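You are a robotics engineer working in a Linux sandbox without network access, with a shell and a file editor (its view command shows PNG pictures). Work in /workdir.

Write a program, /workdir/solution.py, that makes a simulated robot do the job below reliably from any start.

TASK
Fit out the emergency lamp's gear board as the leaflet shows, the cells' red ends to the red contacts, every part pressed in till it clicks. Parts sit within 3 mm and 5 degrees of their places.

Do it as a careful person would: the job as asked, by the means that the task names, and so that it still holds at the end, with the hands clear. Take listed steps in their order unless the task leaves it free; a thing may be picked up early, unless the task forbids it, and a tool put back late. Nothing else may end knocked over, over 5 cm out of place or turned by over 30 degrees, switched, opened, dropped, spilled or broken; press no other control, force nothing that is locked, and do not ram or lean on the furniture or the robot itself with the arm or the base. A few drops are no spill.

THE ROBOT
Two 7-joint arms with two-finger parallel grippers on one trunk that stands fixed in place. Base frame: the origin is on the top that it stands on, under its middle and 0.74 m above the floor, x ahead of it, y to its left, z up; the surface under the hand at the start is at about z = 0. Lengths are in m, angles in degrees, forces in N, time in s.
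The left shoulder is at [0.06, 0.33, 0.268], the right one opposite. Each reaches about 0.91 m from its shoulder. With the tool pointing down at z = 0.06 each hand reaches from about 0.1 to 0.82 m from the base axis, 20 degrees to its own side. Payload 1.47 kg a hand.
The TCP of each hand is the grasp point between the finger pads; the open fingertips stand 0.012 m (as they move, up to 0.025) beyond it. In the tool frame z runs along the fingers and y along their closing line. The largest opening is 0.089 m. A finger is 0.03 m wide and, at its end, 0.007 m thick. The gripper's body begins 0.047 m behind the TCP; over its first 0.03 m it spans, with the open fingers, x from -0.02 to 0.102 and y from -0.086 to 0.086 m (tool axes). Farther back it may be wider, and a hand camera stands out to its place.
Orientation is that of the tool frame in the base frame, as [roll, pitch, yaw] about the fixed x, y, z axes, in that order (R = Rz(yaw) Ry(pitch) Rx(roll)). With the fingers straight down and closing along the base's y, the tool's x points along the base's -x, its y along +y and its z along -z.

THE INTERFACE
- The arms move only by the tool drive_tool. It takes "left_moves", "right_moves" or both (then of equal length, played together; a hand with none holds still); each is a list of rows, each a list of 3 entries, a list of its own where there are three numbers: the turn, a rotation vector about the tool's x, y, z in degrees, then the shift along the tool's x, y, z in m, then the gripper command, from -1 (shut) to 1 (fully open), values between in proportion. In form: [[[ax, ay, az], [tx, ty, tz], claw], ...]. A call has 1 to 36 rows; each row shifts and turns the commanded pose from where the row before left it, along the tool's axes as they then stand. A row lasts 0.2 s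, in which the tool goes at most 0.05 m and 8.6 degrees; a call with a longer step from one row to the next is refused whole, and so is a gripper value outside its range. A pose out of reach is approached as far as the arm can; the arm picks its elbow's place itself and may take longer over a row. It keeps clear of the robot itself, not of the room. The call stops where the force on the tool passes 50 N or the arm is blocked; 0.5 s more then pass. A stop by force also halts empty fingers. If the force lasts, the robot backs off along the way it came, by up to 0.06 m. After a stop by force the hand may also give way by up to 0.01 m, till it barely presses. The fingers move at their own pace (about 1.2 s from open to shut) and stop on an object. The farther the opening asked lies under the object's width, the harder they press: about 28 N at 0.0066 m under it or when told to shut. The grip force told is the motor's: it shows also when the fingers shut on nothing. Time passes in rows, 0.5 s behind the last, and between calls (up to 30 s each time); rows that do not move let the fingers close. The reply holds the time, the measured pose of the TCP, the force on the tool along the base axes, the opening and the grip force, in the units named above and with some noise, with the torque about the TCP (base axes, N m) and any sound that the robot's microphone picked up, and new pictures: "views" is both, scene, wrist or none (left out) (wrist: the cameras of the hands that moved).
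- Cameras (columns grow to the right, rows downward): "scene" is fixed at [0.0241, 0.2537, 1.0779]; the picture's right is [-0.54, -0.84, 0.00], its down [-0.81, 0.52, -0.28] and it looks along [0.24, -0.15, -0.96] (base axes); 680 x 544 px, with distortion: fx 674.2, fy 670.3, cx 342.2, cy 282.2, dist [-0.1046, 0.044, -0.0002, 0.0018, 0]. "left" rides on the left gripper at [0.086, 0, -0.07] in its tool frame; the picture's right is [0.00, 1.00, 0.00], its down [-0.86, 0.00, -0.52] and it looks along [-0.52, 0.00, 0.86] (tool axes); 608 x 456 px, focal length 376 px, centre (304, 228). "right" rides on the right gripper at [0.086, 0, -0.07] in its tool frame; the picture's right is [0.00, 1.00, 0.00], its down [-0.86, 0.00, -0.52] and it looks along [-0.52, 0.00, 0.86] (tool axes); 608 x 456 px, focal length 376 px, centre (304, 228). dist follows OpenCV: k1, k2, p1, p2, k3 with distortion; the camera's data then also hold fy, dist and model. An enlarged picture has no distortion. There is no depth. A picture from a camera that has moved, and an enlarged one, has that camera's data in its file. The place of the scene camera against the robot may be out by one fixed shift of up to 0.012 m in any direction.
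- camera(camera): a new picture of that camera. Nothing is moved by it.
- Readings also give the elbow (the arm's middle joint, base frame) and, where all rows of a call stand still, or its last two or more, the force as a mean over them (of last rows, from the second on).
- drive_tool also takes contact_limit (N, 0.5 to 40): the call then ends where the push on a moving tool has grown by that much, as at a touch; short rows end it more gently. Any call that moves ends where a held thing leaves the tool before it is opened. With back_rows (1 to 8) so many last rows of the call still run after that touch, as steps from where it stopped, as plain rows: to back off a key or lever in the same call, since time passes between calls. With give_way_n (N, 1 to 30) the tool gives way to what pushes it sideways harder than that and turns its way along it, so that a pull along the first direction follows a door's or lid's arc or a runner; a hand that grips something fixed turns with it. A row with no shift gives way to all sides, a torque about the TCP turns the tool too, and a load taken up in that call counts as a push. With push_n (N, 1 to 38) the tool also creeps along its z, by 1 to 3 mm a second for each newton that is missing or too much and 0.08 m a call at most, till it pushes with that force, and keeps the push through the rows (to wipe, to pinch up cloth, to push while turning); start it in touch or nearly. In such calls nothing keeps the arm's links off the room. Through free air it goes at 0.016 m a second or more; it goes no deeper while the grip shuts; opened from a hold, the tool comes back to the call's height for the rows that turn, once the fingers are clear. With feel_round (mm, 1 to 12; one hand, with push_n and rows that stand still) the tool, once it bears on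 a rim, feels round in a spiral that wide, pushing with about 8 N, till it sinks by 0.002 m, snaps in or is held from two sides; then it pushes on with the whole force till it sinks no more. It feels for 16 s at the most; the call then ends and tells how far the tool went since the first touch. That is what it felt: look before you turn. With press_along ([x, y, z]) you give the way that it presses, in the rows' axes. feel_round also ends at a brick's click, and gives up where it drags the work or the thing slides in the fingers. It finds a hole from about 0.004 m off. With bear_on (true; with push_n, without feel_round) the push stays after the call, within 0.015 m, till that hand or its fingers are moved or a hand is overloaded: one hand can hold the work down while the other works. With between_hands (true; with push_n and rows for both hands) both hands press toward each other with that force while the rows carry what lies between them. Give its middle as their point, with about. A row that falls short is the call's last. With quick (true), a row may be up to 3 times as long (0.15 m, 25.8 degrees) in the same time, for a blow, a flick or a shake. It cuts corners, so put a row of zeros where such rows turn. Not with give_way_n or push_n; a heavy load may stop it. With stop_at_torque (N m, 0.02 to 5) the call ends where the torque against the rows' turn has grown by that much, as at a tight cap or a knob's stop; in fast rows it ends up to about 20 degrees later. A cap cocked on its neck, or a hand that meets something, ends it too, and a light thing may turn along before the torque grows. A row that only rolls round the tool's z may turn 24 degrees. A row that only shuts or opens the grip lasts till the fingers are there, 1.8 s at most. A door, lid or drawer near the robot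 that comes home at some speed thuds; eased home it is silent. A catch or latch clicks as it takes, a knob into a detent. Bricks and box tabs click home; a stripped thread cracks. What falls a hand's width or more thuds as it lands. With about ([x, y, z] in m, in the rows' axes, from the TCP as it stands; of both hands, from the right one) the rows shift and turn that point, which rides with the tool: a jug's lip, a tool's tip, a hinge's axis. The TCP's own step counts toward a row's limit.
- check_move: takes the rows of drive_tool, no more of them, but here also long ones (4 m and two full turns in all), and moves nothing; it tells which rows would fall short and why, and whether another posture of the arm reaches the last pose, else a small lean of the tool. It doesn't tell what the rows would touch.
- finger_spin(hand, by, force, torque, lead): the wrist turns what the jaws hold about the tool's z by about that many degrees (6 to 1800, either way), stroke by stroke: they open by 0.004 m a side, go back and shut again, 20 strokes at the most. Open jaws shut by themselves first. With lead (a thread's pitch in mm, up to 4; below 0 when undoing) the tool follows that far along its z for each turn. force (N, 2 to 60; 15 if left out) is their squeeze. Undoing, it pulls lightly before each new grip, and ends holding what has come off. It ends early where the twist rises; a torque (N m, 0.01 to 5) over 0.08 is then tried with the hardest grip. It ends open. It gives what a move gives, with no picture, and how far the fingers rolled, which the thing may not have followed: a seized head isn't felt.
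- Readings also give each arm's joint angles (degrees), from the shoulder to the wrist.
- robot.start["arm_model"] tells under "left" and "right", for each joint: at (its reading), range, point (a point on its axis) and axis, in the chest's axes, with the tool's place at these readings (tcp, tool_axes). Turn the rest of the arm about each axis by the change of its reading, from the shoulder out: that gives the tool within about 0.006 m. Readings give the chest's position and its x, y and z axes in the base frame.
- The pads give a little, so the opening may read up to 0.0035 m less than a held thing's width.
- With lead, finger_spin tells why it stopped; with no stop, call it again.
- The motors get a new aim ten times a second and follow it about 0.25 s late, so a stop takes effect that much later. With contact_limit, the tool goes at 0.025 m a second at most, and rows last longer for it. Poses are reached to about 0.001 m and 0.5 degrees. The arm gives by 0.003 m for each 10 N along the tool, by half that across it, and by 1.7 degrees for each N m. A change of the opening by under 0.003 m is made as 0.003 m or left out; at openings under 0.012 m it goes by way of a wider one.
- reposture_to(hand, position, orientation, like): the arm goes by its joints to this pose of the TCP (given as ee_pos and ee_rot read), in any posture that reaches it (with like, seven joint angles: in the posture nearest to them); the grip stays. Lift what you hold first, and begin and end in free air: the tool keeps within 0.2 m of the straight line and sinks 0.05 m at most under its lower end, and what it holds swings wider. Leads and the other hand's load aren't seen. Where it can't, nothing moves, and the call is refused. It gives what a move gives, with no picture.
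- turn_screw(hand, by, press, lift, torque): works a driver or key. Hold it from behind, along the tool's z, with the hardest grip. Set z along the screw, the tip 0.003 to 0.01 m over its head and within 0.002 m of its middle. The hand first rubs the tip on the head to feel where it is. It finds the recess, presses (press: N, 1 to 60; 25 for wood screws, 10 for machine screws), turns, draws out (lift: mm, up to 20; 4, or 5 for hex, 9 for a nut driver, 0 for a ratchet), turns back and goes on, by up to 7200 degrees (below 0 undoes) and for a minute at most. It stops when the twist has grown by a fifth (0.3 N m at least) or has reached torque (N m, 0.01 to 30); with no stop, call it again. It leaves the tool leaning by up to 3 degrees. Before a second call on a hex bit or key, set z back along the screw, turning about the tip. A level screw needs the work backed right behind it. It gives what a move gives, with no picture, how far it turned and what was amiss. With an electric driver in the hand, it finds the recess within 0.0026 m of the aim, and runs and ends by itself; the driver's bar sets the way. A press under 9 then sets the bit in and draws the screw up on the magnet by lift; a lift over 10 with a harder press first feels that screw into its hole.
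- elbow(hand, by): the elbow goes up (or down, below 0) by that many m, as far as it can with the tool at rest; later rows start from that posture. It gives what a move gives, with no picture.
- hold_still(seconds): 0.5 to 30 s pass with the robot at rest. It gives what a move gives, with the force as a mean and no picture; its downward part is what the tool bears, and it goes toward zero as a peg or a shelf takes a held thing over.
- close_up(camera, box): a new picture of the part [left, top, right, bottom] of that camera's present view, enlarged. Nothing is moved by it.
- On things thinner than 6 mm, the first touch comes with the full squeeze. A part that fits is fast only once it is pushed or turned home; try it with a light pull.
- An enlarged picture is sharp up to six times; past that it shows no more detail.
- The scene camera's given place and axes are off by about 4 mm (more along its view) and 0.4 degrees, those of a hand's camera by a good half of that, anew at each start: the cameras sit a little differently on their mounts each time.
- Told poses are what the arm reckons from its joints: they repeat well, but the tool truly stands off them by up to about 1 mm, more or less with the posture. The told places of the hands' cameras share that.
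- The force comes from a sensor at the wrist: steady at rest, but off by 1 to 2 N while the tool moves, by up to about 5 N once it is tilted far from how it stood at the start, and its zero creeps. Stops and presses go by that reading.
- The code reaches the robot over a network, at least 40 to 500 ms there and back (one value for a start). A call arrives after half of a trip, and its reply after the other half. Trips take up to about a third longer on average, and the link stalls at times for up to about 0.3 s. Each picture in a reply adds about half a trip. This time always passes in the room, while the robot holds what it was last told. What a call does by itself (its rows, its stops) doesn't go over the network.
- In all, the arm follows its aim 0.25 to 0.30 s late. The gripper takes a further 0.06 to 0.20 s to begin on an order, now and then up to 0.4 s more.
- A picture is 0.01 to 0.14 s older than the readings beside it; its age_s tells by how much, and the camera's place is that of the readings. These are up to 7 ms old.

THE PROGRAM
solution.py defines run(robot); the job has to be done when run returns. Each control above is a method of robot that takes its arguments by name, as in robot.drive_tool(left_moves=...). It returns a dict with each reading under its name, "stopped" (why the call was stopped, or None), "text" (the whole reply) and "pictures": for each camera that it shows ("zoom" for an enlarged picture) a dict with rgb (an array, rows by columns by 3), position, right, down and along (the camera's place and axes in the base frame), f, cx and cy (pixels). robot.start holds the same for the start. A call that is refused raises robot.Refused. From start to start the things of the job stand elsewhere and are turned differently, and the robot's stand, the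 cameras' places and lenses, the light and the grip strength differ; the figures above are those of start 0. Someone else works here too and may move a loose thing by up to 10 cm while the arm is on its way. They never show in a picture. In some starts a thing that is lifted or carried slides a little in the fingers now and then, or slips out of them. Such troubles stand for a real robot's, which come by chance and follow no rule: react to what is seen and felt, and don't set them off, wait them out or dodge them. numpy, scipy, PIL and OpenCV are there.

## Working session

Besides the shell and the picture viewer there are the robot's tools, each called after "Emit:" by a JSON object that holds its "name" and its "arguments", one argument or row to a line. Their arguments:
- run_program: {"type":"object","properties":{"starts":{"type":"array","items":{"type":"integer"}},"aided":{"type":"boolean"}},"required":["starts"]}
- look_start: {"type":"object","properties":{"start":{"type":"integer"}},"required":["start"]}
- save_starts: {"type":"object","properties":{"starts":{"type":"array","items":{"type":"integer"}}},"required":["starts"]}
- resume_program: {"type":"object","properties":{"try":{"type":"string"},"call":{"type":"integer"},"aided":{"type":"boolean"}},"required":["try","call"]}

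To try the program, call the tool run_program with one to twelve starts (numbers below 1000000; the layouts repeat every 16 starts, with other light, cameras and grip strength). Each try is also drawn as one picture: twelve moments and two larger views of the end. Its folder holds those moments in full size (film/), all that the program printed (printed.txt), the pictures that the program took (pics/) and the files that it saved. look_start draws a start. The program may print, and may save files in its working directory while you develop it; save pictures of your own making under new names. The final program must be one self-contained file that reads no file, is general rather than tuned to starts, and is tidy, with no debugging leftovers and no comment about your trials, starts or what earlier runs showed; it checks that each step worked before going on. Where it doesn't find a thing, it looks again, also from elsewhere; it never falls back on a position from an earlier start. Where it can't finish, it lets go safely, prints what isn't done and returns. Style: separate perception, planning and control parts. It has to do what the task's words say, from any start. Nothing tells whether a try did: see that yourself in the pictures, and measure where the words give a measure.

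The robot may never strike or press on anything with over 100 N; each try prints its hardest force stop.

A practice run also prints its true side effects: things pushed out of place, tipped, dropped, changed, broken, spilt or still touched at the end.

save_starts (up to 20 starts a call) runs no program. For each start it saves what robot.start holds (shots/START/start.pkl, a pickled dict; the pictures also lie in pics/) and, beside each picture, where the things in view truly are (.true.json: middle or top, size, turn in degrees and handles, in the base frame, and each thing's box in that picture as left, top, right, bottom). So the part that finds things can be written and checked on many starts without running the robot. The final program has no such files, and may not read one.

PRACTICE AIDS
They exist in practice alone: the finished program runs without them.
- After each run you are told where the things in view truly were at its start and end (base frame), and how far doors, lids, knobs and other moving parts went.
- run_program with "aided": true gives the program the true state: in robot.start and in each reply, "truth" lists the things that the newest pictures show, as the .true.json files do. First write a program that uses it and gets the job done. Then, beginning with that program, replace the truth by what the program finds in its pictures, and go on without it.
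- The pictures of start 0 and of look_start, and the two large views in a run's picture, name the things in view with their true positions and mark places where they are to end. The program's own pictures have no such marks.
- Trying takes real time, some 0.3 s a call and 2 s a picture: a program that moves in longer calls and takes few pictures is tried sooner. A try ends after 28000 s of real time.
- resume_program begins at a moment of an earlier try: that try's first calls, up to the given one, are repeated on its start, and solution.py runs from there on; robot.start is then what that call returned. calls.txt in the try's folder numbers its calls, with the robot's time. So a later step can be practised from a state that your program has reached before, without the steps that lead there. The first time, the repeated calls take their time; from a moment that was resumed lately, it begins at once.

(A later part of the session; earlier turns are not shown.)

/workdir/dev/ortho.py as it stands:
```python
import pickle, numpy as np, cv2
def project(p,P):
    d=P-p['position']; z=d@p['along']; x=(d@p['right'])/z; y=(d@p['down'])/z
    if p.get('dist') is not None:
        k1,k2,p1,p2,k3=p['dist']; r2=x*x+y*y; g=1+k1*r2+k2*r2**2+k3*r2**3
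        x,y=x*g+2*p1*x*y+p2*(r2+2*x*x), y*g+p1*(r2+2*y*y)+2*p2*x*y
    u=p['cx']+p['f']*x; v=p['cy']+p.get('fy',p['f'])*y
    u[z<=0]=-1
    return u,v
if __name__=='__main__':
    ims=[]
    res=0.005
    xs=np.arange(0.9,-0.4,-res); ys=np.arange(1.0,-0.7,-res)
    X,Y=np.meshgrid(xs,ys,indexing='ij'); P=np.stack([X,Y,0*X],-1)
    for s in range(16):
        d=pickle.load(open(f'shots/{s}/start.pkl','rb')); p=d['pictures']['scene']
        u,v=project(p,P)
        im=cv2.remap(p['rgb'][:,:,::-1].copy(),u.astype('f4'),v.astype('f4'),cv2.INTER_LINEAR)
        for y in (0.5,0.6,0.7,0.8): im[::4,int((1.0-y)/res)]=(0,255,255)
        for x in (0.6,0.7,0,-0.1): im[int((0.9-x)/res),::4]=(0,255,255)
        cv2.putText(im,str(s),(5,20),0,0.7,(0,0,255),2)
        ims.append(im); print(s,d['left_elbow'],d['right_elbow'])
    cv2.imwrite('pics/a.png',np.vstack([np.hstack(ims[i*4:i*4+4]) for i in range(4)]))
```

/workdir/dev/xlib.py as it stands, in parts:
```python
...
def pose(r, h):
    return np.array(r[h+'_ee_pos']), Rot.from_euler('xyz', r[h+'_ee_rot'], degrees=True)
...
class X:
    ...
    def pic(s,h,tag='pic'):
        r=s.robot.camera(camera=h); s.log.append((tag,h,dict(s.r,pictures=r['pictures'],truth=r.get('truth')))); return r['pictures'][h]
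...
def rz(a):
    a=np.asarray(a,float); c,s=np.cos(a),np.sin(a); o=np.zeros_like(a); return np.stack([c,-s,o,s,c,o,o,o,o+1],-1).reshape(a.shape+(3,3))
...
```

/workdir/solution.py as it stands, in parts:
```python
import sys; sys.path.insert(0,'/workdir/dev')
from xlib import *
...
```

Emit:
{"name": "run_program", "arguments": {
  "starts": [4],
  "aided": true
}}

```text
start 4: the program ran to its end; ended at 86 s after 81 calls; force stops 0; side effects: none; picture: runs/006_start4/film.png
truly, at the start (base frame, m): gear board middle [0.341, 0.061, 0.022], turned -89.0 degrees; charger module middle [0.335, -0.299, 0.019], turned -102.0 degrees; plug-in relay middle [0.359, -0.186, 0.019], turned -101.0 degrees; plug-in relay middle [0.261, -0.308, 0.019], turned -104.0 degrees; mains fuse middle [0.291, -0.178, 0.016], turned -100.0 degrees; battery fuse middle [0.21, -0.234, 0.016], turned -105.0 degrees; narrow terminal block middle [0.194, -0.296, 0.015], turned -98.0 degrees; medium terminal block middle [0.275, -0.244, 0.015], turned -107.0 degrees; wide terminal block middle [0.223, -0.163, 0.015], turned -97.0 degrees; battery cell middle [0.158, 0.038, 0.009], turned 90.0 degrees; battery cell middle [0.463, 0.267, 0.009], turned 9.0 degrees; battery cell middle [0.461, 0.426, 0.009], turned 19.0 degrees; cell clamp bar middle [0.271, 0.375, 0.005], turned -61.0 degrees; test button cap middle [0.146, 0.313, 0.007], turned 6.0 degrees; leaflet middle [0.594, -0.074, 0.133], turned -90.0 degrees; component tray middle [0.276, -0.24, 0.006], turned -102.0 degrees
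truly, at the end (base frame, m): gear board middle [0.341, 0.061, 0.022], turned -89.0 degrees; charger module middle [0.335, -0.299, 0.019], turned -102.0 degrees; plug-in relay middle [0.359, -0.186, 0.019], turned -101.0 degrees; plug-in relay middle [0.261, -0.308, 0.019], turned -104.0 degrees; mains fuse middle [0.291, -0.178, 0.016], turned -100.0 degrees; battery fuse middle [0.21, -0.234, 0.016], turned -105.0 degrees; narrow terminal block middle [0.194, -0.296, 0.015], turned -98.0 degrees; medium terminal block middle [0.275, -0.244, 0.015], turned -107.0 degrees; wide terminal block middle [0.223, -0.163, 0.015], turned -97.0 degrees; battery cell middle [0.158, 0.038, 0.009], turned 90.0 degrees; battery cell middle [0.463, 0.267, 0.009], turned 9.0 degrees; cell clamp bar middle [0.271, 0.375, 0.005], turned -61.0 degrees; cell rack middle [0.31, 0.265, 0.005], turned -90.0 degrees; component tray middle [0.276, -0.24, 0.006], turned -102.0 degrees; leaflet middle [0.594, -0.074, 0.133], turned -90.0 degrees
eft 70.1 [0.3803, 0.3591, 0.0252] [-179.9, 0.3, 0.0] F [-0.4, 0.5, 0.3] w 0.0307 0.0 q [-3.7, -0.9, -1.6, 159.1, -0.3, 22.1, -4.9] None {}
go left 71.8 [0.3798, 0.3603, 0.0348] [-180.0, -0.2, 0.0] F [-0.6, 0.2, 0.1] w 0.0221 0.0 q [-3.8, -3.3, -1.7, 159.5, -0.2, 23.6, -5.3] None {"left joints allow a turn about the tool's z of": [170.0, -180.0]}
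touch left 73.8 [0.3802, 0.3605, 0.0254] [180.0, -0.1, 0.0] F [0.1, 0.2, 0.4] w 0.0221 0.0 q [-3.8, -1.1, -1.7, 159.5, -0.1, 21.4, -5.4] stopped in row 7 (left hand): the force on the tool changed by as much as was asked; the commanded pose now lies on the row's line, as far along as the tool got {"left joints allow a turn about the tool's z of": [170.0, -180.0]}
hold left 75.0 [0.3799, 0.3605, 0.0254] [180.0, -0.2, 0.0] F [0.1, 0.2, 0.4] w 0.0221 0.1 q [-3.8, -1.1, -1.7, 159.6, -0.1, 21.4, -5.4] None {}
go left 76.6 [0.3791, 0.3604, 0.0346] [180.0, -0.2, 0.0] F [-0.5, 0.3, 0.3] w 0.0158 0.1 q [-3.8, -3.4, -1.7, 159.6, -0.2, 23.6, -5.3] None {"left joints allow a turn about the tool's z of": [170.0, -180.0]}
touch left 78.7 [0.3799, 0.3599, 0.0256] [180.0, -0.2, 0.0] F [-0.4, -0.2, 0.2] w 0.0158 0.0 q [-3.7, -1.2, -1.7, 159.6, -0.1, 21.4, -5.3] stopped in row 7 (left hand): the force on the tool changed by as much as was asked; the commanded pose now lies on the row's line, as far along as the tool got {"left joints allow a turn about the tool's z of": [170.0, -180.0]}
hold left 79.8 [0.3797, 0.3599, 0.0256] [180.0, -0.2, 0.0] F [-0.5, 0.1, 0.0] w 0.0158 0.1 q [-3.7, -1.2, -1.7, 159.6, -0.1, 21.4, -5.3] None {}
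go left 81.5 [0.3802, 0.3599, 0.0346] [-180.0, 0.2, 0.0] F [-0.3, 0.4, 0.0] w 0.0 22.8 q [-3.7, -3.1, -1.7, 159.2, -0.3, 24.1, -5.0] None {"left joints allow a turn about the tool's z of": [170.0, -180.0]}
touch left 83.6 [0.3802, 0.3598, 0.0246] [-180.0, 0.2, 0.0] F [-1.0, 0.4, 1.2] w 0.0 22.9 q [-3.7, -0.8, -1.7, 159.2, -0.2, 21.7, -5.2] stopped in row 7 (left hand): the force on the tool changed by as much as was asked; the commanded pose now lies on the row's line, as far along as the tool got {"left joints allow a turn about the tool's z of": [170.0, -180.0]}
hold left 84.7 [0.3805, 0.3598, 0.0246] [-180.0, 0.2, 0.0] F [-0.1, 0.6, 0.7] w 0.0 22.8 q [-3.7, -0.8, -1.7, 159.2, -0.2, 21.7, -5.2] None {}
go left 86.2 [0.3789, 0.3602, 0.1496] [-179.9, 0.1, 0.1] F [-0.1, 0.3, 0.0] w 0.0 23.0 q [-3.9, -23.2, -1.5, 153.4, -0.9, 49.9, -4.6] None {"left joints allow a turn about the tool's z of": [220.0, -230.0]}
```

```bash
cd /workdir; cut -c1-220 runs/006_start4/printed.txt | sed 's/{"left joints allow.*//'
```

```text
  want [ 0.35 -0.35  0.3 ] [-10.1 -37.5   4.6 137.8   2.8  79.7 173. ] dq 305.0 dt 6.8
rep right 6.8 [0.35, -0.3501, 0.2998] [-180.0, 0.0, 179.7] F [0.2, 0.0, 0.1] w 0.0888 0.1 q [-12.1, -37.7, 6.1, 137.8, 3.8, 79.6, 172.3] None {}
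  want [0.2978 0.061  0.154 ] [  50.2  -15.5   -1.7  146.    -0.6   49.5 -131. ] dq 27.0 dt 1.3
rep left 8.1 [0.2978, 0.0608, 0.1542] [180.0, 0.2, 179.8] F [-0.3, 0.2, -0.1] w 0.0888 0.1 q [48.1, -15.6, 0.5, 146.1, -0.1, 49.3, -131.5] None {}
hold left 9.3 [0.298, 0.0608, 0.154] [-179.8, 0.2, 179.8] F [-0.1, 0.2, -0.1] w 0.0888 0.2 q [48.2, -15.6, 0.4, 146.2, 0.1, 49.2, -131.7] None {}
  want [0.3753 0.061  0.1663] [  27.2   13.5    5.   110.5   14.5   82.3 -153. ] dq 36.0 dt 2.3
rep left 11.6 [0.375, 0.0606, 0.166] [-179.9, -29.8, 179.9] F [0.3, 0.0, 0.5] w 0.0888 0.1 q [26.6, 13.4, 5.7, 110.7, 14.3, 82.0, -152.9] None {}
hold left 12.8 [0.375, 0.0606, 0.166] [180.0, -29.8, 179.9] F [0.1, 0.1, 0.4] w 0.0888 0.1 q [26.6, 13.4, 5.7, 110.7, 14.3, 82.0, -152.9] None {}
  want [0.3104 0.0304 0.154 ] [ 49.5  -9.3   0.6 140.1   0.1  49.3 -85. ] dq 68.0 dt 3.1
rep left 15.9 [0.3104, 0.0305, 0.1544] [180.0, -0.1, -134.8] F [-0.2, 0.1, 0.4] w 0.0888 0.0 q [47.7, -9.4, 2.4, 140.1, 0.6, 49.3, -85.2] None {}
hold left 17.0 [0.3104, 0.0306, 0.1542] [180.0, -0.1, -134.9] F [-0.3, 0.2, 0.4] w 0.0888 0.1 q [47.6, -9.4, 2.4, 140.1, 0.7, 49.3, -85.3] None {}
  want [0.341  0.0177 0.154 ] [ 47.8  -3.8   0.2 134.2   0.   49.6 -42. ] dq 43.0 dt 1.9
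rep left 18.9 [0.3414, 0.0175, 0.1538] [179.8, -0.1, -89.8] F [-0.6, 0.1, 0.1] w 0.0888 0.0 q [43.3, -3.6, 4.6, 134.0, 0.7, 49.7, -42.4] None {}
hold left 20.1 [0.3412, 0.0177, 0.1538] [179.8, -0.1, -90.0] F [-0.6, 0.1, 0.2] w 0.0888 0.2 q [43.3, -3.7, 4.5, 134.1, 0.7, 49.6, -42.5] None {}
  want [0.341  0.095  0.1863] [ 72.9 -37.2 -45.6 157.4   0.1  34.4 -60. ] dq 50.0 dt 2.5
rep left 22.6 [0.3406, 0.0948, 0.1865] [179.8, -30.1, -89.7] F [-0.9, 0.4, -0.1] w 0.0888 0.1 q [72.3, -36.9, -44.9, 157.5, 1.3, 34.3, -60.6] None {}
hold left 23.7 [0.3409, 0.0949, 0.1863] [179.8, -30.1, -89.7] F [-1.0, 0.3, 0.1] w 0.0888 0.0 q [72.3, -36.8, -44.9, 157.5, 1.3, 34.4, -60.7] None {}
  want [0.3716 0.0304 0.154 ] [ 48.4  -1.6  -4.5 131.7  -0.2  49.9  -1. ] dq 60.0 dt 2.8
rep left 26.5 [0.3712, 0.0297, 0.1538] [-179.8, 0.0, -44.9] F [-0.3, 0.2, 0.3] w 0.0888 0.2 q [53.5, -1.6, -9.5, 131.8, -0.6, 49.8, -0.4] None {}
hold left 27.6 [0.3713, 0.0302, 0.1539] [-179.8, -0.1, -45.0] F [-0.3, 0.4, 0.2] w 0.0888 0.0 q [53.6, -1.7, -9.5, 131.9, -0.6, 49.7, -0.6] None {}
  want [0.3843 0.061  0.154 ] [ 44.8  -3.6  -5.1 133.9  -0.4  49.6  40. ] dq 41.0 dt 1.9
rep left 29.5 [0.3846, 0.0616, 0.1534] [-180.0, -0.1, 0.2] F [-0.4, -0.1, 0.1] w 0.0888 0.0 q [49.4, -3.6, -9.6, 134.1, -0.9, 49.5, 40.5] None {}
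hold left 30.6 [0.3846, 0.0613, 0.1534] [-180.0, -0.1, 0.1] F [-0.5, -0.2, 0.2] w 0.0888 0.0 q [49.4, -3.6, -9.6, 134.0, -0.9, 49.5, 40.4] None {}
  want [0.3067 0.061  0.1663] [ 13.8 -35.5  47.1 160.3  -0.2  29.   59. ] dq 57.0 dt 2.6
rep left 33.2 [0.3069, 0.0614, 0.1664] [-180.0, -30.1, -0.2] F [-1.1, 0.0, 0.0] w 0.0888 0.1 q [13.7, -35.6, 47.2, 160.4, -0.1, 28.8, 58.7] None {}
hold left 34.3 [0.3068, 0.061, 0.1665] [-180.0, -30.0, -0.2] F [-1.1, -0.2, 0.1] w 0.0888 0.0 q [13.8, -35.5, 47.1, 160.3, -0.1, 28.8, 58.7] None {}
  want [0.3716 0.0916 0.154 ] [ 34.8  -9.    2.6 139.7   0.5  49.3  82. ] dq 44.0 dt 2.7
rep left 37.0 [0.3715, 0.0916, 0.1536] [180.0, -0.1, 45.1] F [-0.4, 0.1, 0.5] w 0.0888 0.1 q [33.4, -9.0, 4.0, 139.7, 0.8, 49.2, 82.0] None {}
hold left 38.1 [0.3713, 0.0914, 0.1538] [179.9, -0.1, 45.0] F [-0.1, 0.2, 0.6] w 0.0888 0.0 q [33.3, -9.1, 4.1, 139.8, 0.7, 49.1, 82.0] None {}
  want [0.341  0.1043 0.154 ] [ 39.6 -15.2  -0.8 145.7  -0.3  49.5 129. ] dq 47.0 dt 1.9
rep left 40.0 [0.3412, 0.1043, 0.1538] [179.9, -0.1, 90.2] F [-0.6, 0.5, -0.2] w 0.0888 0.0 q [40.1, -15.2, -1.3, 145.7, -0.6, 49.4, 129.5] None {}
hold left 41.2 [0.3411, 0.1042, 0.1538] [179.9, -0.1, 90.1] F [-0.6, 0.3, -0.2] w 0.0888 0.1 q [40.1, -15.2, -1.2, 145.7, -0.6, 49.4, 129.4] None {}
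  want [0.341  0.14   0.1379] [ 57.4 -26.1 -31.2 158.    0.1  37.6 118. ] dq 30.0 dt 2.3
rep left 43.5 [0.3403, 0.1398, 0.1371] [-179.8, 15.2, 90.1] F [-0.4, 0.7, -0.1] w 0.0888 0.1 q [54.6, -25.2, -28.2, 158.0, 3.1, 37.5, 115.7] None {}
hold left 44.6 [0.3406, 0.1396, 0.1375] [-179.8, 15.2, 90.1] F [-0.4, 0.6, 0.0] w 0.0888 0.1 q [54.5, -25.2, -28.0, 158.0, 3.1, 37.5, 115.8] None {}
  want [0.38 0.36 0.15] [ -4.5 -23.1  -0.9 153.2  -0.4  49.9  -5. ] dq 121.0 dt 4.0
rep left 48.6 [0.3798, 0.3601, 0.1496] [-180.0, -0.1, 0.1] F [-0.2, -0.3, 0.6] w 0.0888 0.1 q [-4.1, -23.1, -1.3, 153.3, -0.6, 49.8, -4.8] None {}
go left 50.6 [0.3801, 0.3601, 0.035] [179.9, 0.1, 0.0] F [-0.3, 0.3, -0.1] w 0.0888 0.1 q [-3.7, -3.2, -1.7, 159.2, -0.1, 24.1, -5.4] None 
touch left 53.7 [0.3804, 0.3601, 0.0158] [179.9, 0.1, 0.0] F [-0.5, 0.2, 0.6] w 0.0888 0.1 q [-3.7, 1.2, -1.7, 159.3, 0.4, 19.7, -5.8] stopped in row 12 (left hand): the force on the tool changed by as much as was asked;
hold left 54.8 [0.3804, 0.3601, 0.0159] [179.9, 0.1, 0.0] F [-0.3, 0.2, 0.3] w 0.0888 0.0 q [-3.7, 1.2, -1.7, 159.3, 0.3, 19.7, -5.7] None {}
go left 56.5 [0.3793, 0.3601, 0.0351] [-179.6, -0.1, 0.0] F [-0.5, 0.4, 0.1] w 0.0667 0.1 q [-3.8, -3.5, -1.5, 159.6, -1.3, 23.7, -4.1] None 
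touch left 59.1 [0.3796, 0.3602, 0.0197] [-180.0, -0.1, 0.0] F [-0.1, 0.1, 1.3] w 0.0667 0.0 q [-3.7, 0.2, -1.6, 159.5, 0.1, 20.2, -5.5] stopped in row 10 (left hand): the force on the tool changed by as much as was aske
hold left 60.2 [0.3796, 0.3602, 0.0197] [-180.0, -0.1, 0.0] F [0.0, 0.0, 1.1] w 0.0667 0.0 q [-3.7, 0.2, -1.6, 159.5, 0.1, 20.2, -5.5] None {}
go left 61.9 [0.3798, 0.36, 0.0349] [-180.0, -0.1, 0.0] F [0.1, 0.2, -0.2] w 0.0449 0.2 q [-3.8, -3.3, -1.7, 159.4, -0.2, 23.8, -5.3] None 
touch left 64.1 [0.3805, 0.3601, 0.0239] [-180.0, -0.1, 0.0] F [-0.2, 0.0, 0.5] w 0.0449 0.0 q [-3.7, -0.6, -1.7, 159.4, 0.0, 21.2, -5.4] stopped in row 8 (left hand): the force on the tool changed by as much as was aske
hold left 65.2 [0.3804, 0.3602, 0.0239] [-180.0, -0.1, 0.0] F [-0.2, -0.1, 0.6] w 0.0449 0.1 q [-3.7, -0.7, -1.7, 159.4, 0.0, 21.2, -5.4] None {}
go left 66.9 [0.3791, 0.3594, 0.0351] [-179.9, 0.3, 0.0] F [-0.4, 0.1, 0.3] w 0.0307 0.1 q [-3.7, -3.3, -1.6, 159.3, -0.4, 24.4, -4.8] None 
touch left 69.0 [0.3801, 0.3591, 0.025] [180.0, 0.3, 0.0] F [-0.5, 0.3, 0.4] w 0.0307 0.0 q [-3.7, -0.9, -1.6, 159.1, -0.3, 22.1, -4.9] stopped in row 7 (left hand): the force on the tool changed by as much as was asked;
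hold left 70.1 [0.3803, 0.3591, 0.0252] [-179.9, 0.3, 0.0] F [-0.4, 0.5, 0.3] w 0.0307 0.0 q [-3.7, -0.9, -1.6, 159.1, -0.3, 22.1, -4.9] None {}
go left 71.8 [0.3798, 0.3603, 0.0348] [-180.0, -0.2, 0.0] F [-0.6, 0.2, 0.1] w 0.0221 0.0 q [-3.8, -3.3, -1.7, 159.5, -0.2, 23.6, -5.3] None 
touch left 73.8 [0.3802, 0.3605, 0.0254] [180.0, -0.1, 0.0] F [0.1, 0.2, 0.4] w 0.0221 0.0 q [-3.8, -1.1, -1.7, 159.5, -0.1, 21.4, -5.4] stopped in row 7 (left hand): the force on the tool changed by as much as was asked
hold left 75.0 [0.3799, 0.3605, 0.0254] [180.0, -0.2, 0.0] F [0.1, 0.2, 0.4] w 0.0221 0.1 q [-3.8, -1.1, -1.7, 159.6, -0.1, 21.4, -5.4] None {}
go left 76.6 [0.3791, 0.3604, 0.0346] [180.0, -0.2, 0.0] F [-0.5, 0.3, 0.3] w 0.0158 0.1 q [-3.8, -3.4, -1.7, 159.6, -0.2, 23.6, -5.3] None 
touch left 78.7 [0.3799, 0.3599, 0.0256] [180.0, -0.2, 0.0] F [-0.4, -0.2, 0.2] w 0.0158 0.0 q [-3.7, -1.2, -1.7, 159.6, -0.1, 21.4, -5.3] stopped in row 7 (left hand): the force on the tool changed by as much as was ask
hold left 79.8 [0.3797, 0.3599, 0.0256] [180.0, -0.2, 0.0] F [-0.5, 0.1, 0.0] w 0.0158 0.1 q [-3.7, -1.2, -1.7, 159.6, -0.1, 21.4, -5.3] None {}
go left 81.5 [0.3802, 0.3599, 0.0346] [-180.0, 0.2, 0.0] F [-0.3, 0.4, 0.0] w 0.0 22.8 q [-3.7, -3.1, -1.7, 159.2, -0.3, 24.1, -5.0] None 
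touch left 83.6 [0.3802, 0.3598, 0.0246] [-180.0, 0.2, 0.0] F [-1.0, 0.4, 1.2] w 0.0 22.9 q [-3.7, -0.8, -1.7, 159.2, -0.2, 21.7, -5.2] stopped in row 7 (left hand): the force on the tool changed by as much as was asked;
hold left 84.7 [0.3805, 0.3598, 0.0246] [-180.0, 0.2, 0.0] F [-0.1, 0.6, 0.7] w 0.0 22.8 q [-3.7, -0.8, -1.7, 159.2, -0.2, 21.7, -5.2] None {}
go left 86.2 [0.3789, 0.3602, 0.1496] [-179.9, 0.1, 0.1] F [-0.1, 0.3, 0.0] w 0.0 23.0 q [-3.9, -23.2, -1.5, 153.4, -0.9, 49.9, -4.6] None 
```

```bash
cd /workdir; cat > dev/rect.py <<'EOF'
import sys; sys.path.insert(0,'/workdir/dev')
from xlib import *
from ortho import project
import cv2
def rect(p,c,yaw,z,xr,yr,res):
    xs=np.arange(xr[0],xr[1],res); ys=np.arange(yr[1],yr[0],-res)
    X,Y=np.meshgrid(xs,ys); P=np.stack([X,Y,0*X+z],-1)@rz(np.radians(yaw)).T+np.array([c[0],c[1],0])
    u,v=project(p,P)
    return cv2.remap(p['rgb'][:,:,::-1].copy(),(u-0.5).astype('f4'),(v-0.5).astype('f4'),cv2.INTER_CUBIC)
def grid(im,xr,yr,res,step=0.01):
    for x in np.arange(np.ceil(xr[0]/step)*step,xr[1],step):
        i=int(round((x-xr[0])/res)); im[::6,i:i+1]=(0,255,255); cv2.putText(im,'%d'%round(x*1000),(i-10,12),0,0.35,(0,255,255))
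    for y in np.arange(np.ceil(yr[0]/step)*step,yr[1],step):
        i=int(round((yr[1]-y)/res)); im[i:i+1,::6]=(0,255,255); cv2.putText(im,'%d'%round(y*1000),(0,i+4),0,0.35,(0,255,255))
    return im
EOF
python3 -c "
import sys; sys.path.insert(0,'dev')
from rect import *
L=pickle.load(open('data/board4.pkl','rb'))
pics=[(t,list(r['pictures'].values())[0]) for t,h,r in L if r.get('pictures')]
for i,(t,p) in enumerate(pics): print(i,t,p['position'],p['along'],p['f'],end=';  ' if i%2==0 else '\n')
xr=(-0.13,0.13);yr=(-0.075,0.075);res=0.0002
cv2.imwrite('pics/a.png',grid(rect(pics[4][1],(0.341,0.061),-89,0.012,xr,yr,res),xr,yr,res))
cv2.imwrite('pics/b.png',np.vstack([np.hstack([pics[i][1]['rgb'][:,:,::-1] for i in r]) for r in ((3,10),(20,31))]))
"
```

```text
0 board [0.2129 0.0622 0.2241] [ 0.5211 -0.0047 -0.8535] 376.4;  1 boardzoom [0.2129 0.0622 0.2241] [ 0.5211 -0.0047 -0.8535] 1015.5
2 boardzoom [0.2129 0.0622 0.2241] [ 0.5211 -0.0047 -0.8535] 1008.1;  3 boardzoom [0.2129 0.0622 0.2241] [ 0.5211 -0.0047 -0.8535] 1008.1
4 board [0.3367 0.0619 0.2698] [ 0.0246 -0.0006 -0.9997] 376.4;  5 boardzoom [0.3367 0.0619 0.2698] [ 0.0246 -0.0005 -0.9997] 1052.9
6 boardzoom [0.3367 0.0619 0.2698] [ 0.0246 -0.0006 -0.9997] 1052.9;  7 boardzoom [0.3368 0.0619 0.2698] [ 0.0246 -0.0006 -0.9997] 1049.7
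8 board [ 0.2506 -0.0291  0.2246] [ 0.3648  0.3649 -0.8566] 376.4;  9 board [ 0.3422 -0.067   0.2246] [-0.0013  0.5149 -0.8572] 376.4
10 boardzoom [ 0.3423 -0.0669  0.2246] [-0.0013  0.515  -0.8572] 853.8;  11 boardzoom [ 0.3422 -0.067   0.2246] [-0.0013  0.515  -0.8572] 1012.5
12 boardzoom [ 0.3423 -0.067   0.2246] [-0.0013  0.515  -0.8572] 1167.5;  13 board [0.3419 0.0568 0.2903] [-0.0018  0.0183 -0.9998] 376.4
14 boardzoom [0.3419 0.0568 0.2903] [-0.0019  0.0182 -0.9998] 1129.1;  15 boardzoom [0.3419 0.0568 0.2902] [-0.0019  0.0182 -0.9998] 1132.8
16 boardzoom [0.3419 0.0568 0.2902] [-0.0019  0.0182 -0.9998] 1136.6;  17 board [ 0.4323 -0.0293  0.2242] [-0.3616  0.3664 -0.8573] 376.4
18 board [0.4709 0.0622 0.2242] [-0.5149  0.0004 -0.8573] 376.4;  19 boardzoom [0.4709 0.0622 0.2242] [-0.5149  0.0004 -0.8573] 1012.5
20 boardzoom [0.4709 0.0622 0.2242] [-0.5149  0.0004 -0.8573] 1015.5;  21 boardzoom [0.4709 0.0622 0.2242] [-0.5149  0.0004 -0.8573] 1009.6
22 board [0.3467 0.0617 0.2704] [-0.0186 -0.0004 -0.9998] 376.4;  23 boardzoom [0.3467 0.0617 0.2704] [-0.0186 -0.0004 -0.9998] 1052.9
24 boardzoom [0.3467 0.0617 0.2704] [-0.0185 -0.0004 -0.9998] 1052.9;  25 boardzoom [0.3467 0.0617 0.2704] [-0.0185 -0.0004 -0.9998] 1052.9
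26 board [0.4323 0.1527 0.2246] [-0.3624 -0.3651 -0.8575] 376.4;  27 board [0.3415 0.1905 0.2245] [ 0.0023 -0.5153 -0.857 ] 376.4
28 boardzoom [0.3415 0.1905 0.2245] [ 0.0023 -0.5154 -0.857 ] 1167.5;  29 boardzoom [0.3415 0.1905 0.2245] [ 0.0023 -0.5154 -0.857 ] 1012.5
30 boardzoom [0.3415 0.1905 0.2245] [ 0.0023 -0.5154 -0.857 ] 857.0;  31 board [0.3414 0.2417 0.183 ] [-0.0011 -0.7232 -0.6906] 376.4
32 boardzoom [0.3414 0.2417 0.183 ] [-0.0011 -0.7232 -0.6906] 1234.7;  33 boardzoom [0.3414 0.2417 0.183 ] [-0.0011 -0.7232 -0.6906] 1009.6
34 boardzoom [0.3414 0.2417 0.183 ] [-0.0012 -0.7232 -0.6906] 794.6;  
```

View /workdir/pics/a.png

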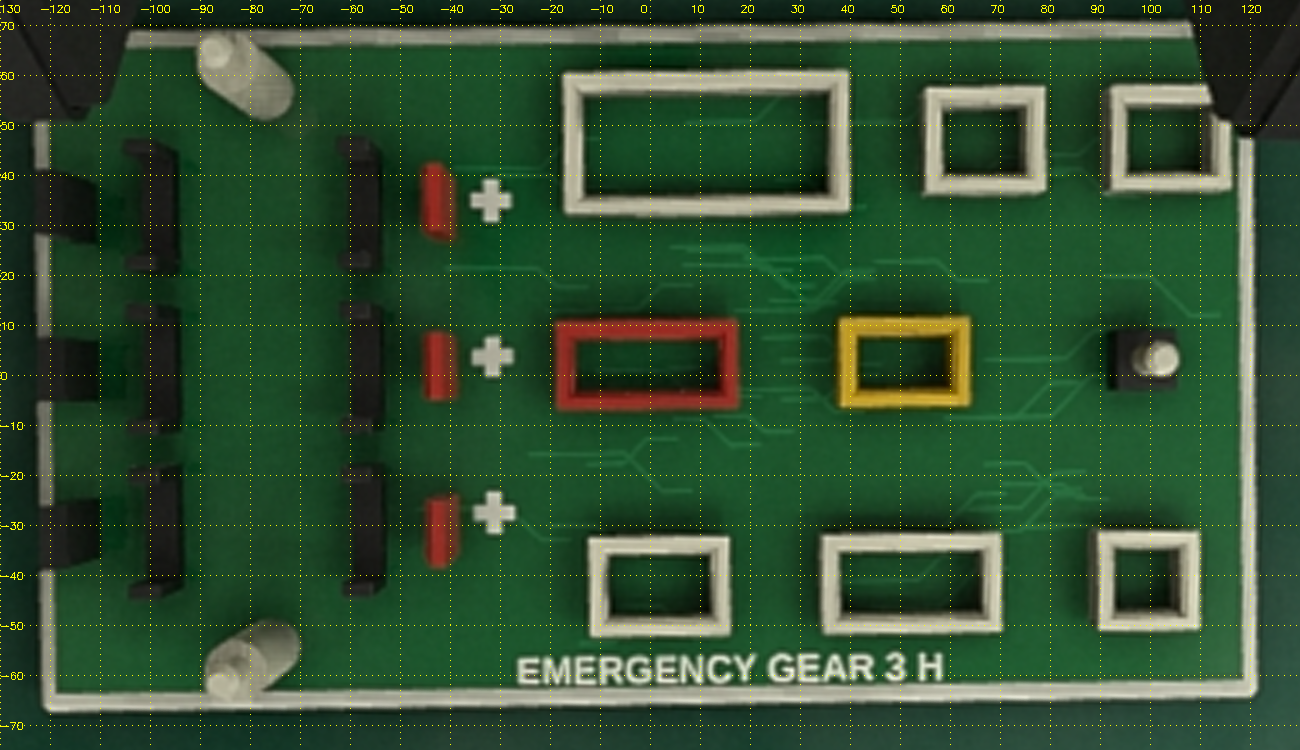

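View /workdir/pics/b.png

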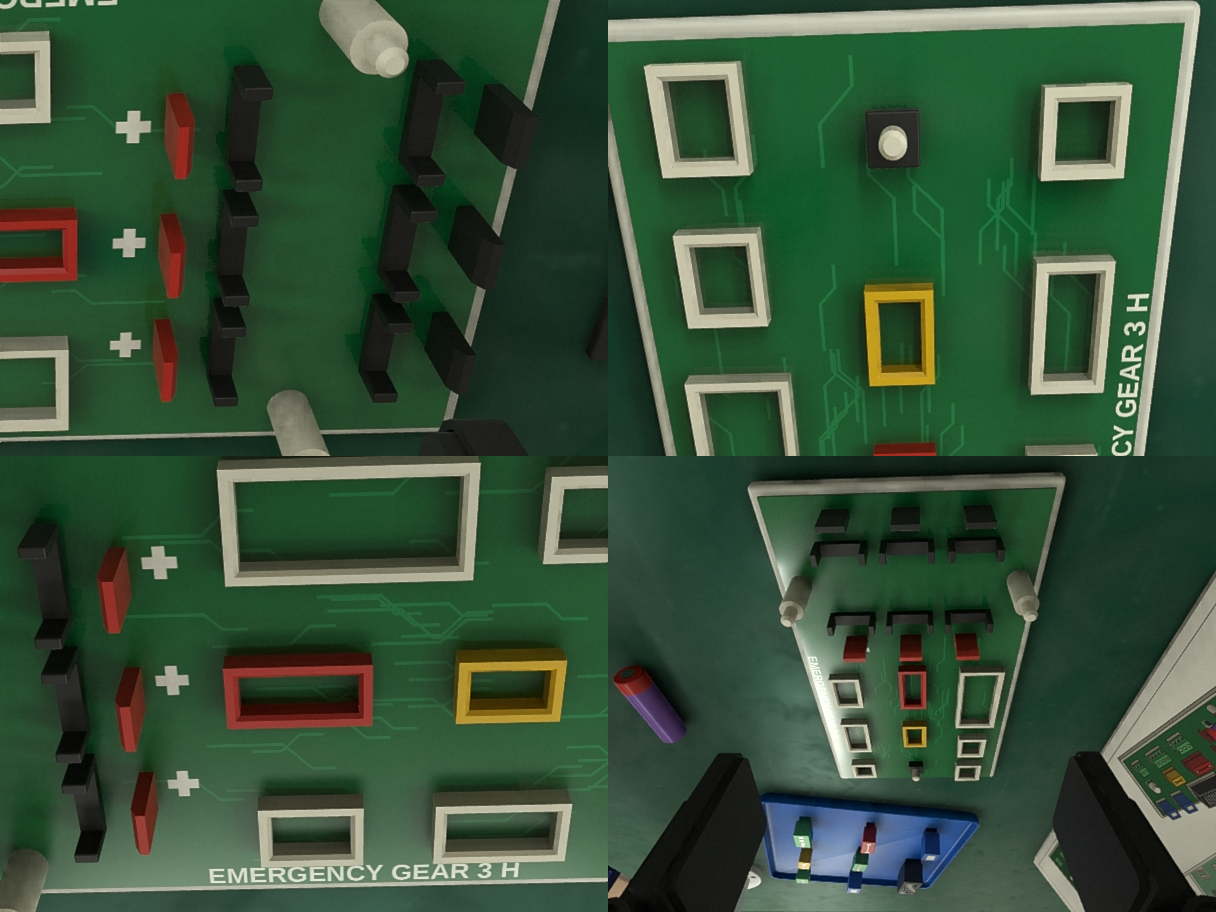

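```bash
mkdir -p /workdir/src; cd /workdir; cat > dev/fit0.py <<'EOF'
"""dev: edge fitting with free model dimensions"""
import sys; sys.path.insert(0,'/workdir/dev')
from xlib import *
import cv2
from scipy.optimize import least_squares
def T(R=np.eye(3),p=(0,0,0)):
    M=np.eye(4); M[:3,:3]=R; M[:3,3]=p; return M
def ex(v): return T(Rot.from_rotvec(v[3:]).as_matrix(),v[:3])
def ap(M,P): return P@M[:3,:3].T+M[:3,3]
class Pic:
    def __init__(s,p,r=None,h=None):
        R=np.array([p['right'],p['down'],p['along']]).T; u,_,v=np.linalg.svd(R)
        s.pose=T(u@v,p['position']); s.f=p['f']; s.c=np.array([p['cx'],p['cy']])-0.5; s.rgb=p['rgb']
        s.im=cv2.GaussianBlur(p['rgb'].astype('f4'),(0,0),0.7)
        if r is not None:
            pp,RR=pose(r,h); s.tool=T(RR.as_matrix(),pp); s.w=r[h+'_gripper_width']; s.r=r; s.h=h
    def proj(s,Pc): return s.c+s.f*Pc[...,:2]/Pc[...,2:]
    def samp(s,uv): return cv2.remap(s.im,uv[...,0].astype('f4'),uv[...,1].astype('f4'),cv2.INTER_LINEAR,borderMode=cv2.BORDER_REPLICATE)
def prism(c,sx,sy,z0,z1,n=4,axis='z',k=None):
    """edge samples P,T,N1,N2,smooth"""
    if n==4: V=np.array([[1,1],[-1,1],[-1,-1],[1,-1]])*[sx/2,sy/2]
    else: a=np.arange(n)*2*np.pi/n; V=np.stack([np.cos(a)*sx/2,np.sin(a)*sy/2],1)
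    k=k or (8 if n==4 else 1); out=[]
    for i in range(n):
        a,b,p=V[i],V[(i+1)%n],V[i-1]
        t=(b-a)/np.linalg.norm(b-a); N=[t[1],-t[0],0]; t0=(a-p)/np.linalg.norm(a-p); N0=[t0[1],-t0[0],0]
        for f in (np.linspace(0.12,0.88,k) if k>1 else [0.5]):
            q=a+f*(b-a)
            out.append([*q,z1,*t,0,*N,0,0,1,0]); out.append([*q,z0,*t,0,*N,0,0,-1,0])
        for f in np.linspace(0.15,0.85,4 if n==4 else 8):
            out.append([*a,z0+f*(z1-z0),0,0,1,*N,*N0,n>4])
    o=np.array(out,float)
    if axis=='x': o[:,:12]=o[:,:12].reshape(-1,4,3)[:,:,[2,0,1]].reshape(-1,12)
    o[:,:3]+=[*c,0][:3]
    return o
def hit(eye,P,lo,hi):
    d=P-eye; d=np.where(abs(d)<1e-9,1e-9,d); a=(lo-eye)/d; b=(hi-eye)/d
    return np.maximum(np.minimum(a,b).max(1),0)<np.minimum(np.maximum(a,b).min(1),0.999)
def finger_hit(pic,M,P):
    """M: model->camera"""
    c2t=np.linalg.inv(pic.tool)@pic.pose; Q=ap(c2t@M,P); e=c2t[:3,3]; o=np.zeros(len(P),bool)
    for s in (1,-1):
        y=np.sort([s*(pic.w/2-0.002),s*(pic.w/2+0.022)])
        o|=hit(e,Q,np.array([-0.02,y[0],-0.06]),np.array([0.019,y[1],0.03]))
    return o
def search(pic,M,E,rng):
    P=ap(M,E[:,:3]); uv=pic.proj(P); t=pic.proj(ap(M,E[:,:3]+1e-4*E[:,3:6]))-uv; t/=np.linalg.norm(t,axis=1,keepdims=True)+1e-12
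    n=np.stack([-t[:,1],t[:,0]],1); s=np.arange(-rng-1,rng+1.01,0.5)
    prof=sum(pic.samp(uv[:,None]+s[None,:,None]*n[:,None]+k*t[:,None]) for k in (-1,0,1))/3
    g=np.linalg.norm(prof[:,2:]-prof[:,:-2],axis=2); s=s[1:-1]
    pk=(g[:,1:-1]>=g[:,2:])&(g[:,1:-1]>=g[:,:-2])
    i=np.argmax(pk*g[:,1:-1]*np.exp(-0.5*(s[1:-1]/(0.7*rng))**2),1)+1; r=np.arange(len(g))
    a,b,c=g[r,i-1],g[r,i],g[r,i+1]; d=s[i]+0.5*np.clip(0.5*(a-c)/np.minimum(a-2*b+c,-1e-6),-1,1)
    H,W=pic.im.shape[:2]
    ok=(uv[:,0]>3)&(uv[:,1]>3)&(uv[:,0]<W-4)&(uv[:,1]<H-4)&(P[:,2]>0.02)&pk[r,i-1]&(b>4)
    return uv+d[:,None]*n,n,ok,b
def visible(E,eye,crease=False):
    v=eye-E[:,:3]; a=(v*E[:,6:9]).sum(1)>0; b=(v*E[:,9:12]).sum(1)>0
    return (a^b)|(a&b&(E[:,12]==0)&crease)|(a&b&(E[:,12]==2))
def draw(pic,M,E,sc=2,col=(0,255,255),im=None):
    if im is None: im=cv2.resize(pic.rgb[:,:,::-1],None,fx=sc,fy=sc,interpolation=cv2.INTER_CUBIC)
    for u in (pic.proj(ap(M,E[:,:3]))+0.5)*sc-0.5:
        if abs(u).max()<5000: cv2.circle(im,(int(u[0]*16),int(u[1]*16)),12,col,-1,cv2.LINE_AA,4)
    return im
EOF
cat > dev/boardfit.py <<'EOF'
from fit0 import *
L=pickle.load(open('/workdir/data/board4.pkl','rb'))
pics=[Pic(list(r['pictures'].values())[0],r,h) for t,h,r in L if r.get('pictures')]
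grp=np.cumsum([p.f<400 for p in pics])-1
# name: cx,cy,sx,sy,z1 (mm)
S={'pcb':[0,0,238,130,7.5],'chg':[12,44,56,28,12.5],'r1':[68,44,24,21,12.5],'r2':[104,44,24,21,12.5],'fr':[0,0,36,18,12.5],'fy':[51,0,26,18,12.5],
'tm':[2,-44,28,20,12.5],'tw':[52,-44,36,20,12.5],'tn':[99,-44,20,20,12.5],'btn':[98,0,12,12,12.5],
'c0':[-41.5,32,3,13,24],'c1':[-41.5,0,3,13,24],'c2':[-41.5,-32,3,13,24],
'k0':[-114.5,32,3,13,24],'k1':[-114.5,0,3,13,24],'k2':[-114.5,-32,3,13,24],
'p0':[-78,54,11,11,34],'p1':[-78,-54,11,11,34],'pin0':[-78,54,6,6,42],'pin1':[-78,-54,6,6,42],'stem':[98,0,6,6,19],'plate':[0,0,244,136,5]}
names=list(S); D=np.array([S[n] for n in names],float)/1000
def solid(i,D):
    n=names[i]; d=D[i]; z0=D[0,4]
    if n.startswith('pin'): z0=D[names.index('p'+n[-1]),4]
    if n=='stem': z0=D[names.index('btn'),4]
    if n=='plate': z0=0
    if n=='pcb': z0=D[-1,4]
    rnd=n in('p0','p1','pin0','pin1','stem')
    return prism(d[:2],d[2],d[2] if rnd else d[3],z0,d[4],32 if rnd else 4,k=30 if n in('pcb','plate') else None)
B=T(rz(np.radians(-89.3)),[0.341,0.061,0])
Ms=[np.linalg.inv(p.pose)@B for p in pics]
def assoc(k,rng,Es):
    p,M=pics[k],Ms[k]; eye=np.linalg.inv(M)[:3,3]; out=[]
    for i,E in enumerate(Es):
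        v=visible(E,eye)&~finger_hit(p,M,E[:,:3])
        for j,F in enumerate(Es):
            if j!=i and names[j] not in('pcb','plate'): v&=~hit(eye,E[:,:3],F[:,:3].min(0)+2e-4,F[:,:3].max(0)-2e-4)
        idx=np.flatnonzero(v)
        if len(idx)==0: out.append((idx,np.zeros((0,2)),np.zeros((0,2)))); continue
        uv,n,ok,g=search(p,M,E[idx],rng); out.append((idx[ok],uv[ok],n[ok]))
    return out
def res(p,M,E,a): return ((p.proj(ap(M,E[a[0],:3]))-a[1])*a[2]).sum(1)
for it,rmm in enumerate([4,3,2,2,1.5,1.5,1.5,1,1,1,1,1]):
    Es=[solid(i,D) for i in range(len(D))]
    A=[assoc(k,max(2,round(rmm*1e-3*pics[k].f/0.25)),Es) for k in range(len(pics))]
    for g in range(grp.max()+1):
        ks=np.flatnonzero(grp==g); use=range(1,13) if it<5 else range(0,20)
        f=lambda v:np.concatenate([res(pics[k],Ms[k]@ex(v),Es[i],A[k][i]) for k in ks for i in use])
        v=least_squares(f,np.zeros(6),loss='cauchy',f_scale=0.7 if it>2 else 2,x_scale=1e-3).x
        for k in ks: Ms[k]=Ms[k]@ex(v)
    if it>=2:
        for i in list(range(len(D)))[::-1]:
            def f(v):
                D2=D.copy(); D2[i]+=v*1e-3; E=solid(i,D2)
                return np.concatenate([res(pics[k],Ms[k],E,A[k][i]) for k in range(len(pics)) if pics[k].f>400]+[v*0.05])
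            D[i]+=1e-3*least_squares(f,np.zeros(5),loss='cauchy',f_scale=0.7).x
for n,d in zip(names,D): print(n,(d*1000).round(2))
pickle.dump((Ms,D,names),open('/workdir/data/boardfit.pkl','wb'))
# hand-eye with scale
ks=[k for k in range(len(pics)) if pics[k].f<400]
Q=np.array([[x,y,0.012] for x in(-.1,.1) for y in(-.05,.05)])
def f(v):
    return np.concatenate([(ap(pics[k].pose@ex(v[:6])@Ms[k],Q)*1-ap(B@ex(v[6:12]),Q)).ravel() for k in ks])*1000
r=least_squares(f,np.zeros(12)); print('handeye',r.x[:3]*1000,np.degrees(r.x[3:6]),'board',r.x[6:9]*1000,np.degrees(r.x[9:]))
print(r.fun.reshape(-1,4,3).mean(1).round(2), r.fun.reshape(-1,4,3).std(1).max(1).round(2))
Es=[solid(i,D) for i in range(len(D))]
ims=[]
for k in (3,19):
    eye=np.linalg.inv(Ms[k])[:3,3]; E=np.vstack(Es); ims.append(draw(pics[k],Ms[k],E[visible(E,eye)],1.2))
cv2.imwrite('/workdir/pics/a.png',np.hstack(ims))
EOF
cd dev; time python3 boardfit.py
```

```text
pcb [  1.44  -0.   235.59 130.59   8.83]
chg [11.59 43.99 56.27 27.62 14.21]
r1 [67.42 43.96 22.49 20.65 13.67]
r2 [103.39  43.88  23.83  20.55  13.58]
fr [-0.68  0.01 35.86 17.37 14.4 ]
fy [50.85 -0.01 24.84 17.38 13.89]
tm [  1.36 -44.37  27.64  18.6   14.39]
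tw [ 51.79 -44.37  34.71  18.76  13.81]
tn [ 98.25 -44.27  20.32  18.69  13.66]
btn [98.3   0.01 12.52 12.02 13.31]
c0 [-41.12  31.82   3.78  12.65  25.38]
c1 [-41.18   0.04   3.89  12.52  24.73]
c2 [-41.18 -31.8    3.83  12.65  24.86]
k0 [-113.54   31.89    3.74   12.14   27.58]
k1 [-113.59    0.08    3.76   12.35   25.71]
k2 [-113.55  -31.67    3.73   12.25   27.54]
p0 [-77.32  56.35  11.4   11.    32.09]
p1 [-77.37 -56.21  11.39  11.    32.24]
pin0 [-76.85  54.08   7.4    6.    44.38]
pin1 [-76.56 -55.     8.82   6.    39.77]
stem [98.63 -0.05  6.22  6.   20.86]
plate [  1.32   0.02 244.88 139.21   4.86]
handeye [ 1.5929 -0.4761 -1.3633] [ 0.1065 -0.2286  0.322 ] board [-0.0749  0.9798  1.7894] [ 0.1081 -0.5205  0.6049]
[[-2.19 -0.09  0.03]
 [ 0.18  0.41 -0.36]
 [ 0.31  0.15  0.7 ]
 [ 0.27  0.33  0.1 ]
 [ 0.66  0.15 -0.34]
 [ 0.05  0.25  0.17]
 [-0.06  0.1  -0.09]
 [ 0.38 -0.34 -0.16]
 [-0.18 -0.34 -0.09]
 [ 0.22 -0.22  0.03]
 [ 0.37 -0.39  0.01]] [0.29 0.07 0.46 0.24 0.08 0.36 0.14 0.08 0.26 0.15 0.25]
real	0m34.311s
user	0m37.509s
sys	0m0.403s
```

View /workdir/pics/a.png

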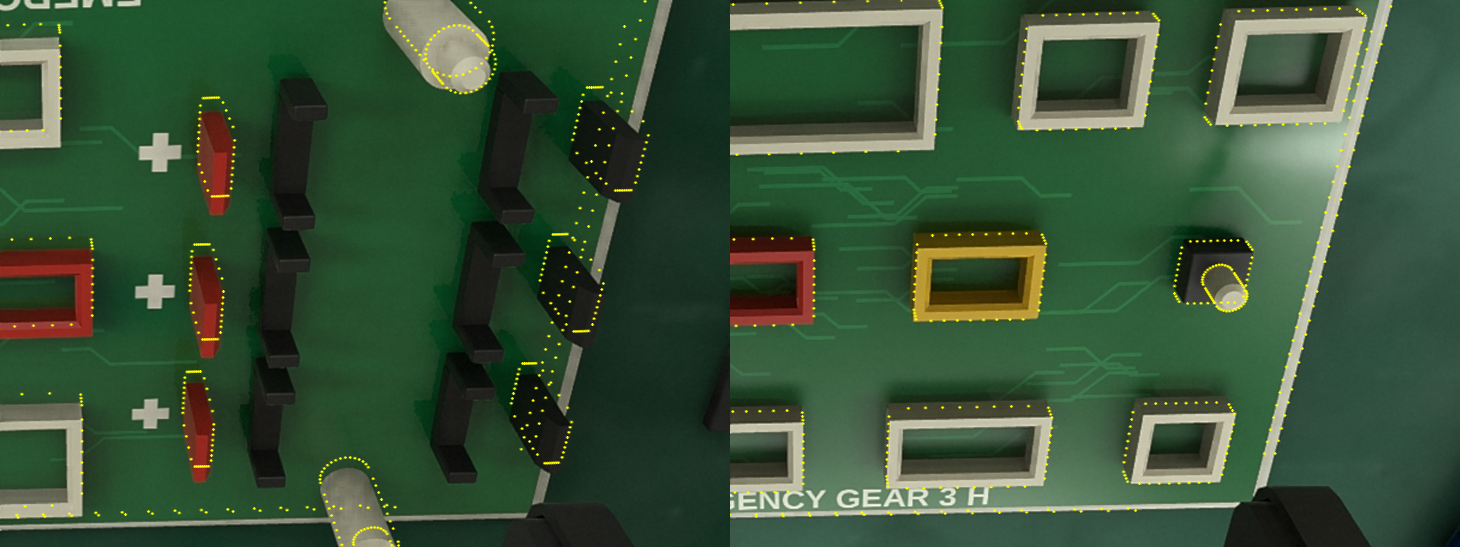

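```bash
cd /workdir/dev; cat >> fit0.py <<'EOF'
def search(pic,M,E,rng,col=(1,1,1),out=None):
    P=ap(M,E[:,:3]); uv=pic.proj(P); t=pic.proj(ap(M,E[:,:3]+1e-4*E[:,3:6]))-uv; t/=np.linalg.norm(t,axis=1,keepdims=True)+1e-12
    n=np.stack([-t[:,1],t[:,0]],1); s=np.arange(-rng-1,rng+1.01,0.5)
    o=pic.proj(ap(M,E[:,:3]+1e-4*(E[:,6:9]+E[:,9:12])))-uv; n*=np.sign((o*n).sum(1))[:,None]
    prof=sum(pic.samp(uv[:,None]+s[None,:,None]*n[:,None]+k*t[:,None]) for k in (-1.5,0,1.5))/3
    c=np.array(col,float)
    if out is None:
        c/=np.linalg.norm(c); f=np.linalg.norm(prof-(prof@c)[...,None]*c,axis=2)
    else:
        c=np.array(out,float)-c; f=prof@(c/np.linalg.norm(c))
    g=f[:,3:]-f[:,:-3]; s=(s[3:]+s[:-3])/2
    pk=(g[:,1:-1]>=g[:,2:])&(g[:,1:-1]>=g[:,:-2])
    i=np.argmax(pk*g[:,1:-1]*np.exp(-0.5*(s[1:-1]/(0.8*rng))**2),1)+1; r=np.arange(len(g))
    a,b,c=g[r,i-1],g[r,i],g[r,i+1]; d=s[i]+0.5*np.clip(0.5*(a-c)/np.minimum(a-2*b+c,-1e-6),-1,1)
    H,W=pic.im.shape[:2]
    ok=(uv[:,0]>3)&(uv[:,1]>3)&(uv[:,0]<W-4)&(uv[:,1]<H-4)&(P[:,2]>0.02)&pk[r,i-1]&(b>3)
    return uv+d[:,None]*n,n,ok,b
EOF
python3 - <<'EOF'
s=open('boardfit.py').read()
s=s.replace("uv,n,ok,g=search(p,M,E[idx],rng)","uv,n,ok,g=search(p,M,E[idx],rng,*COL.get(names[i],((190,188,170),)))")
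s=s.replace("names=list(S)","COL={'pcb':((30,95,45),(190,190,175)),'plate':((190,190,175),(25,55,40)),'fy':((185,145,20),)};COL.update({k:((150,35,28),) for k in ('fr','c0','c1','c2')})\nnames=list(S)")
s=s.replace("'pcb':[0,0,238,130,7.5]","'pcb':[1,0,238,130,8.5]").replace("12.5]","14]").replace("[-78,54","[-77.3,56").replace("[-78,-54","[-77.3,-56").replace("11,11,34","11,11,32")
s=s.replace("[4,3,2,2,1.5,1.5,1.5,1,1,1,1,1]","[5,4,3,2,2,1.5,1.5,1.5,1,1,1,1,1,1]")
open('boardfit.py','w').write(s)
EOF
time python3 boardfit.py
```

```text
pcb [ -0.38  -0.01 241.35 130.94   8.48]
chg [11.91 44.01 56.53 27.79 14.64]
r1 [67.19 44.01 23.68 20.64 14.67]
r2 [104.01  43.98  23.65  20.64  14.72]
fr [-0.31  0.27 35.4  17.62 14.42]
fy [51.17  0.   25.6  18.29 14.78]
tm [  1.68 -44.46  27.93  18.82  14.5 ]
tw [ 51.84 -44.46  35.49  18.73  14.59]
tn [ 98.88 -44.08  20.12  19.45  14.61]
btn [98.92 -0.01 11.94 12.2  14.44]
c0 [-40.56  31.77   3.88  12.25  26.07]
c1 [-41.    -0.05   3.62  12.22  24.41]
c2 [-41.01 -31.86   3.55  12.39  24.49]
k0 [-113.33   31.74    3.96   12.27   26.83]
k1 [-113.34   -0.      3.97   12.31   26.81]
k2 [-113.33  -31.76    3.95   12.27   26.83]
p0 [-77.14  56.33  11.61  11.    31.73]
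p1 [-77.15 -56.36  11.59  11.    31.68]
pin0 [-77.07  56.43   6.66   6.    39.64]
pin1 [-77.05 -56.41   6.72   6.    39.52]
stem [96.35 -0.02 12.23  6.   21.21]
plate [  0.42  -0.02 247.72 138.8    5.83]
handeye [ 1.5703 -0.4402 -2.3113] [ 0.1127 -0.2315  0.3217] board [-0.5521  1.3094  2.3172] [ 0.1442 -0.0644  0.5785]
[[-0.02 -0.06  0.25]
 [-0.13  0.3  -0.27]
 [-0.17 -0.11  0.18]
 [ 0.    0.05  0.11]
 [ 0.4   0.05 -0.24]
 [ 0.05  0.06  0.09]
 [ 0.07  0.06 -0.09]
 [ 0.09 -0.39 -0.08]
 [-0.26 -0.09 -0.01]
 [-0.09  0.11  0.09]
 [ 0.07  0.03 -0.02]] [0.04 0.06 0.13 0.05 0.14 0.3  0.06 0.12 0.06 0.1  0.03]
real	0m33.456s
user	0m37.495s
sys	0m0.274s
```

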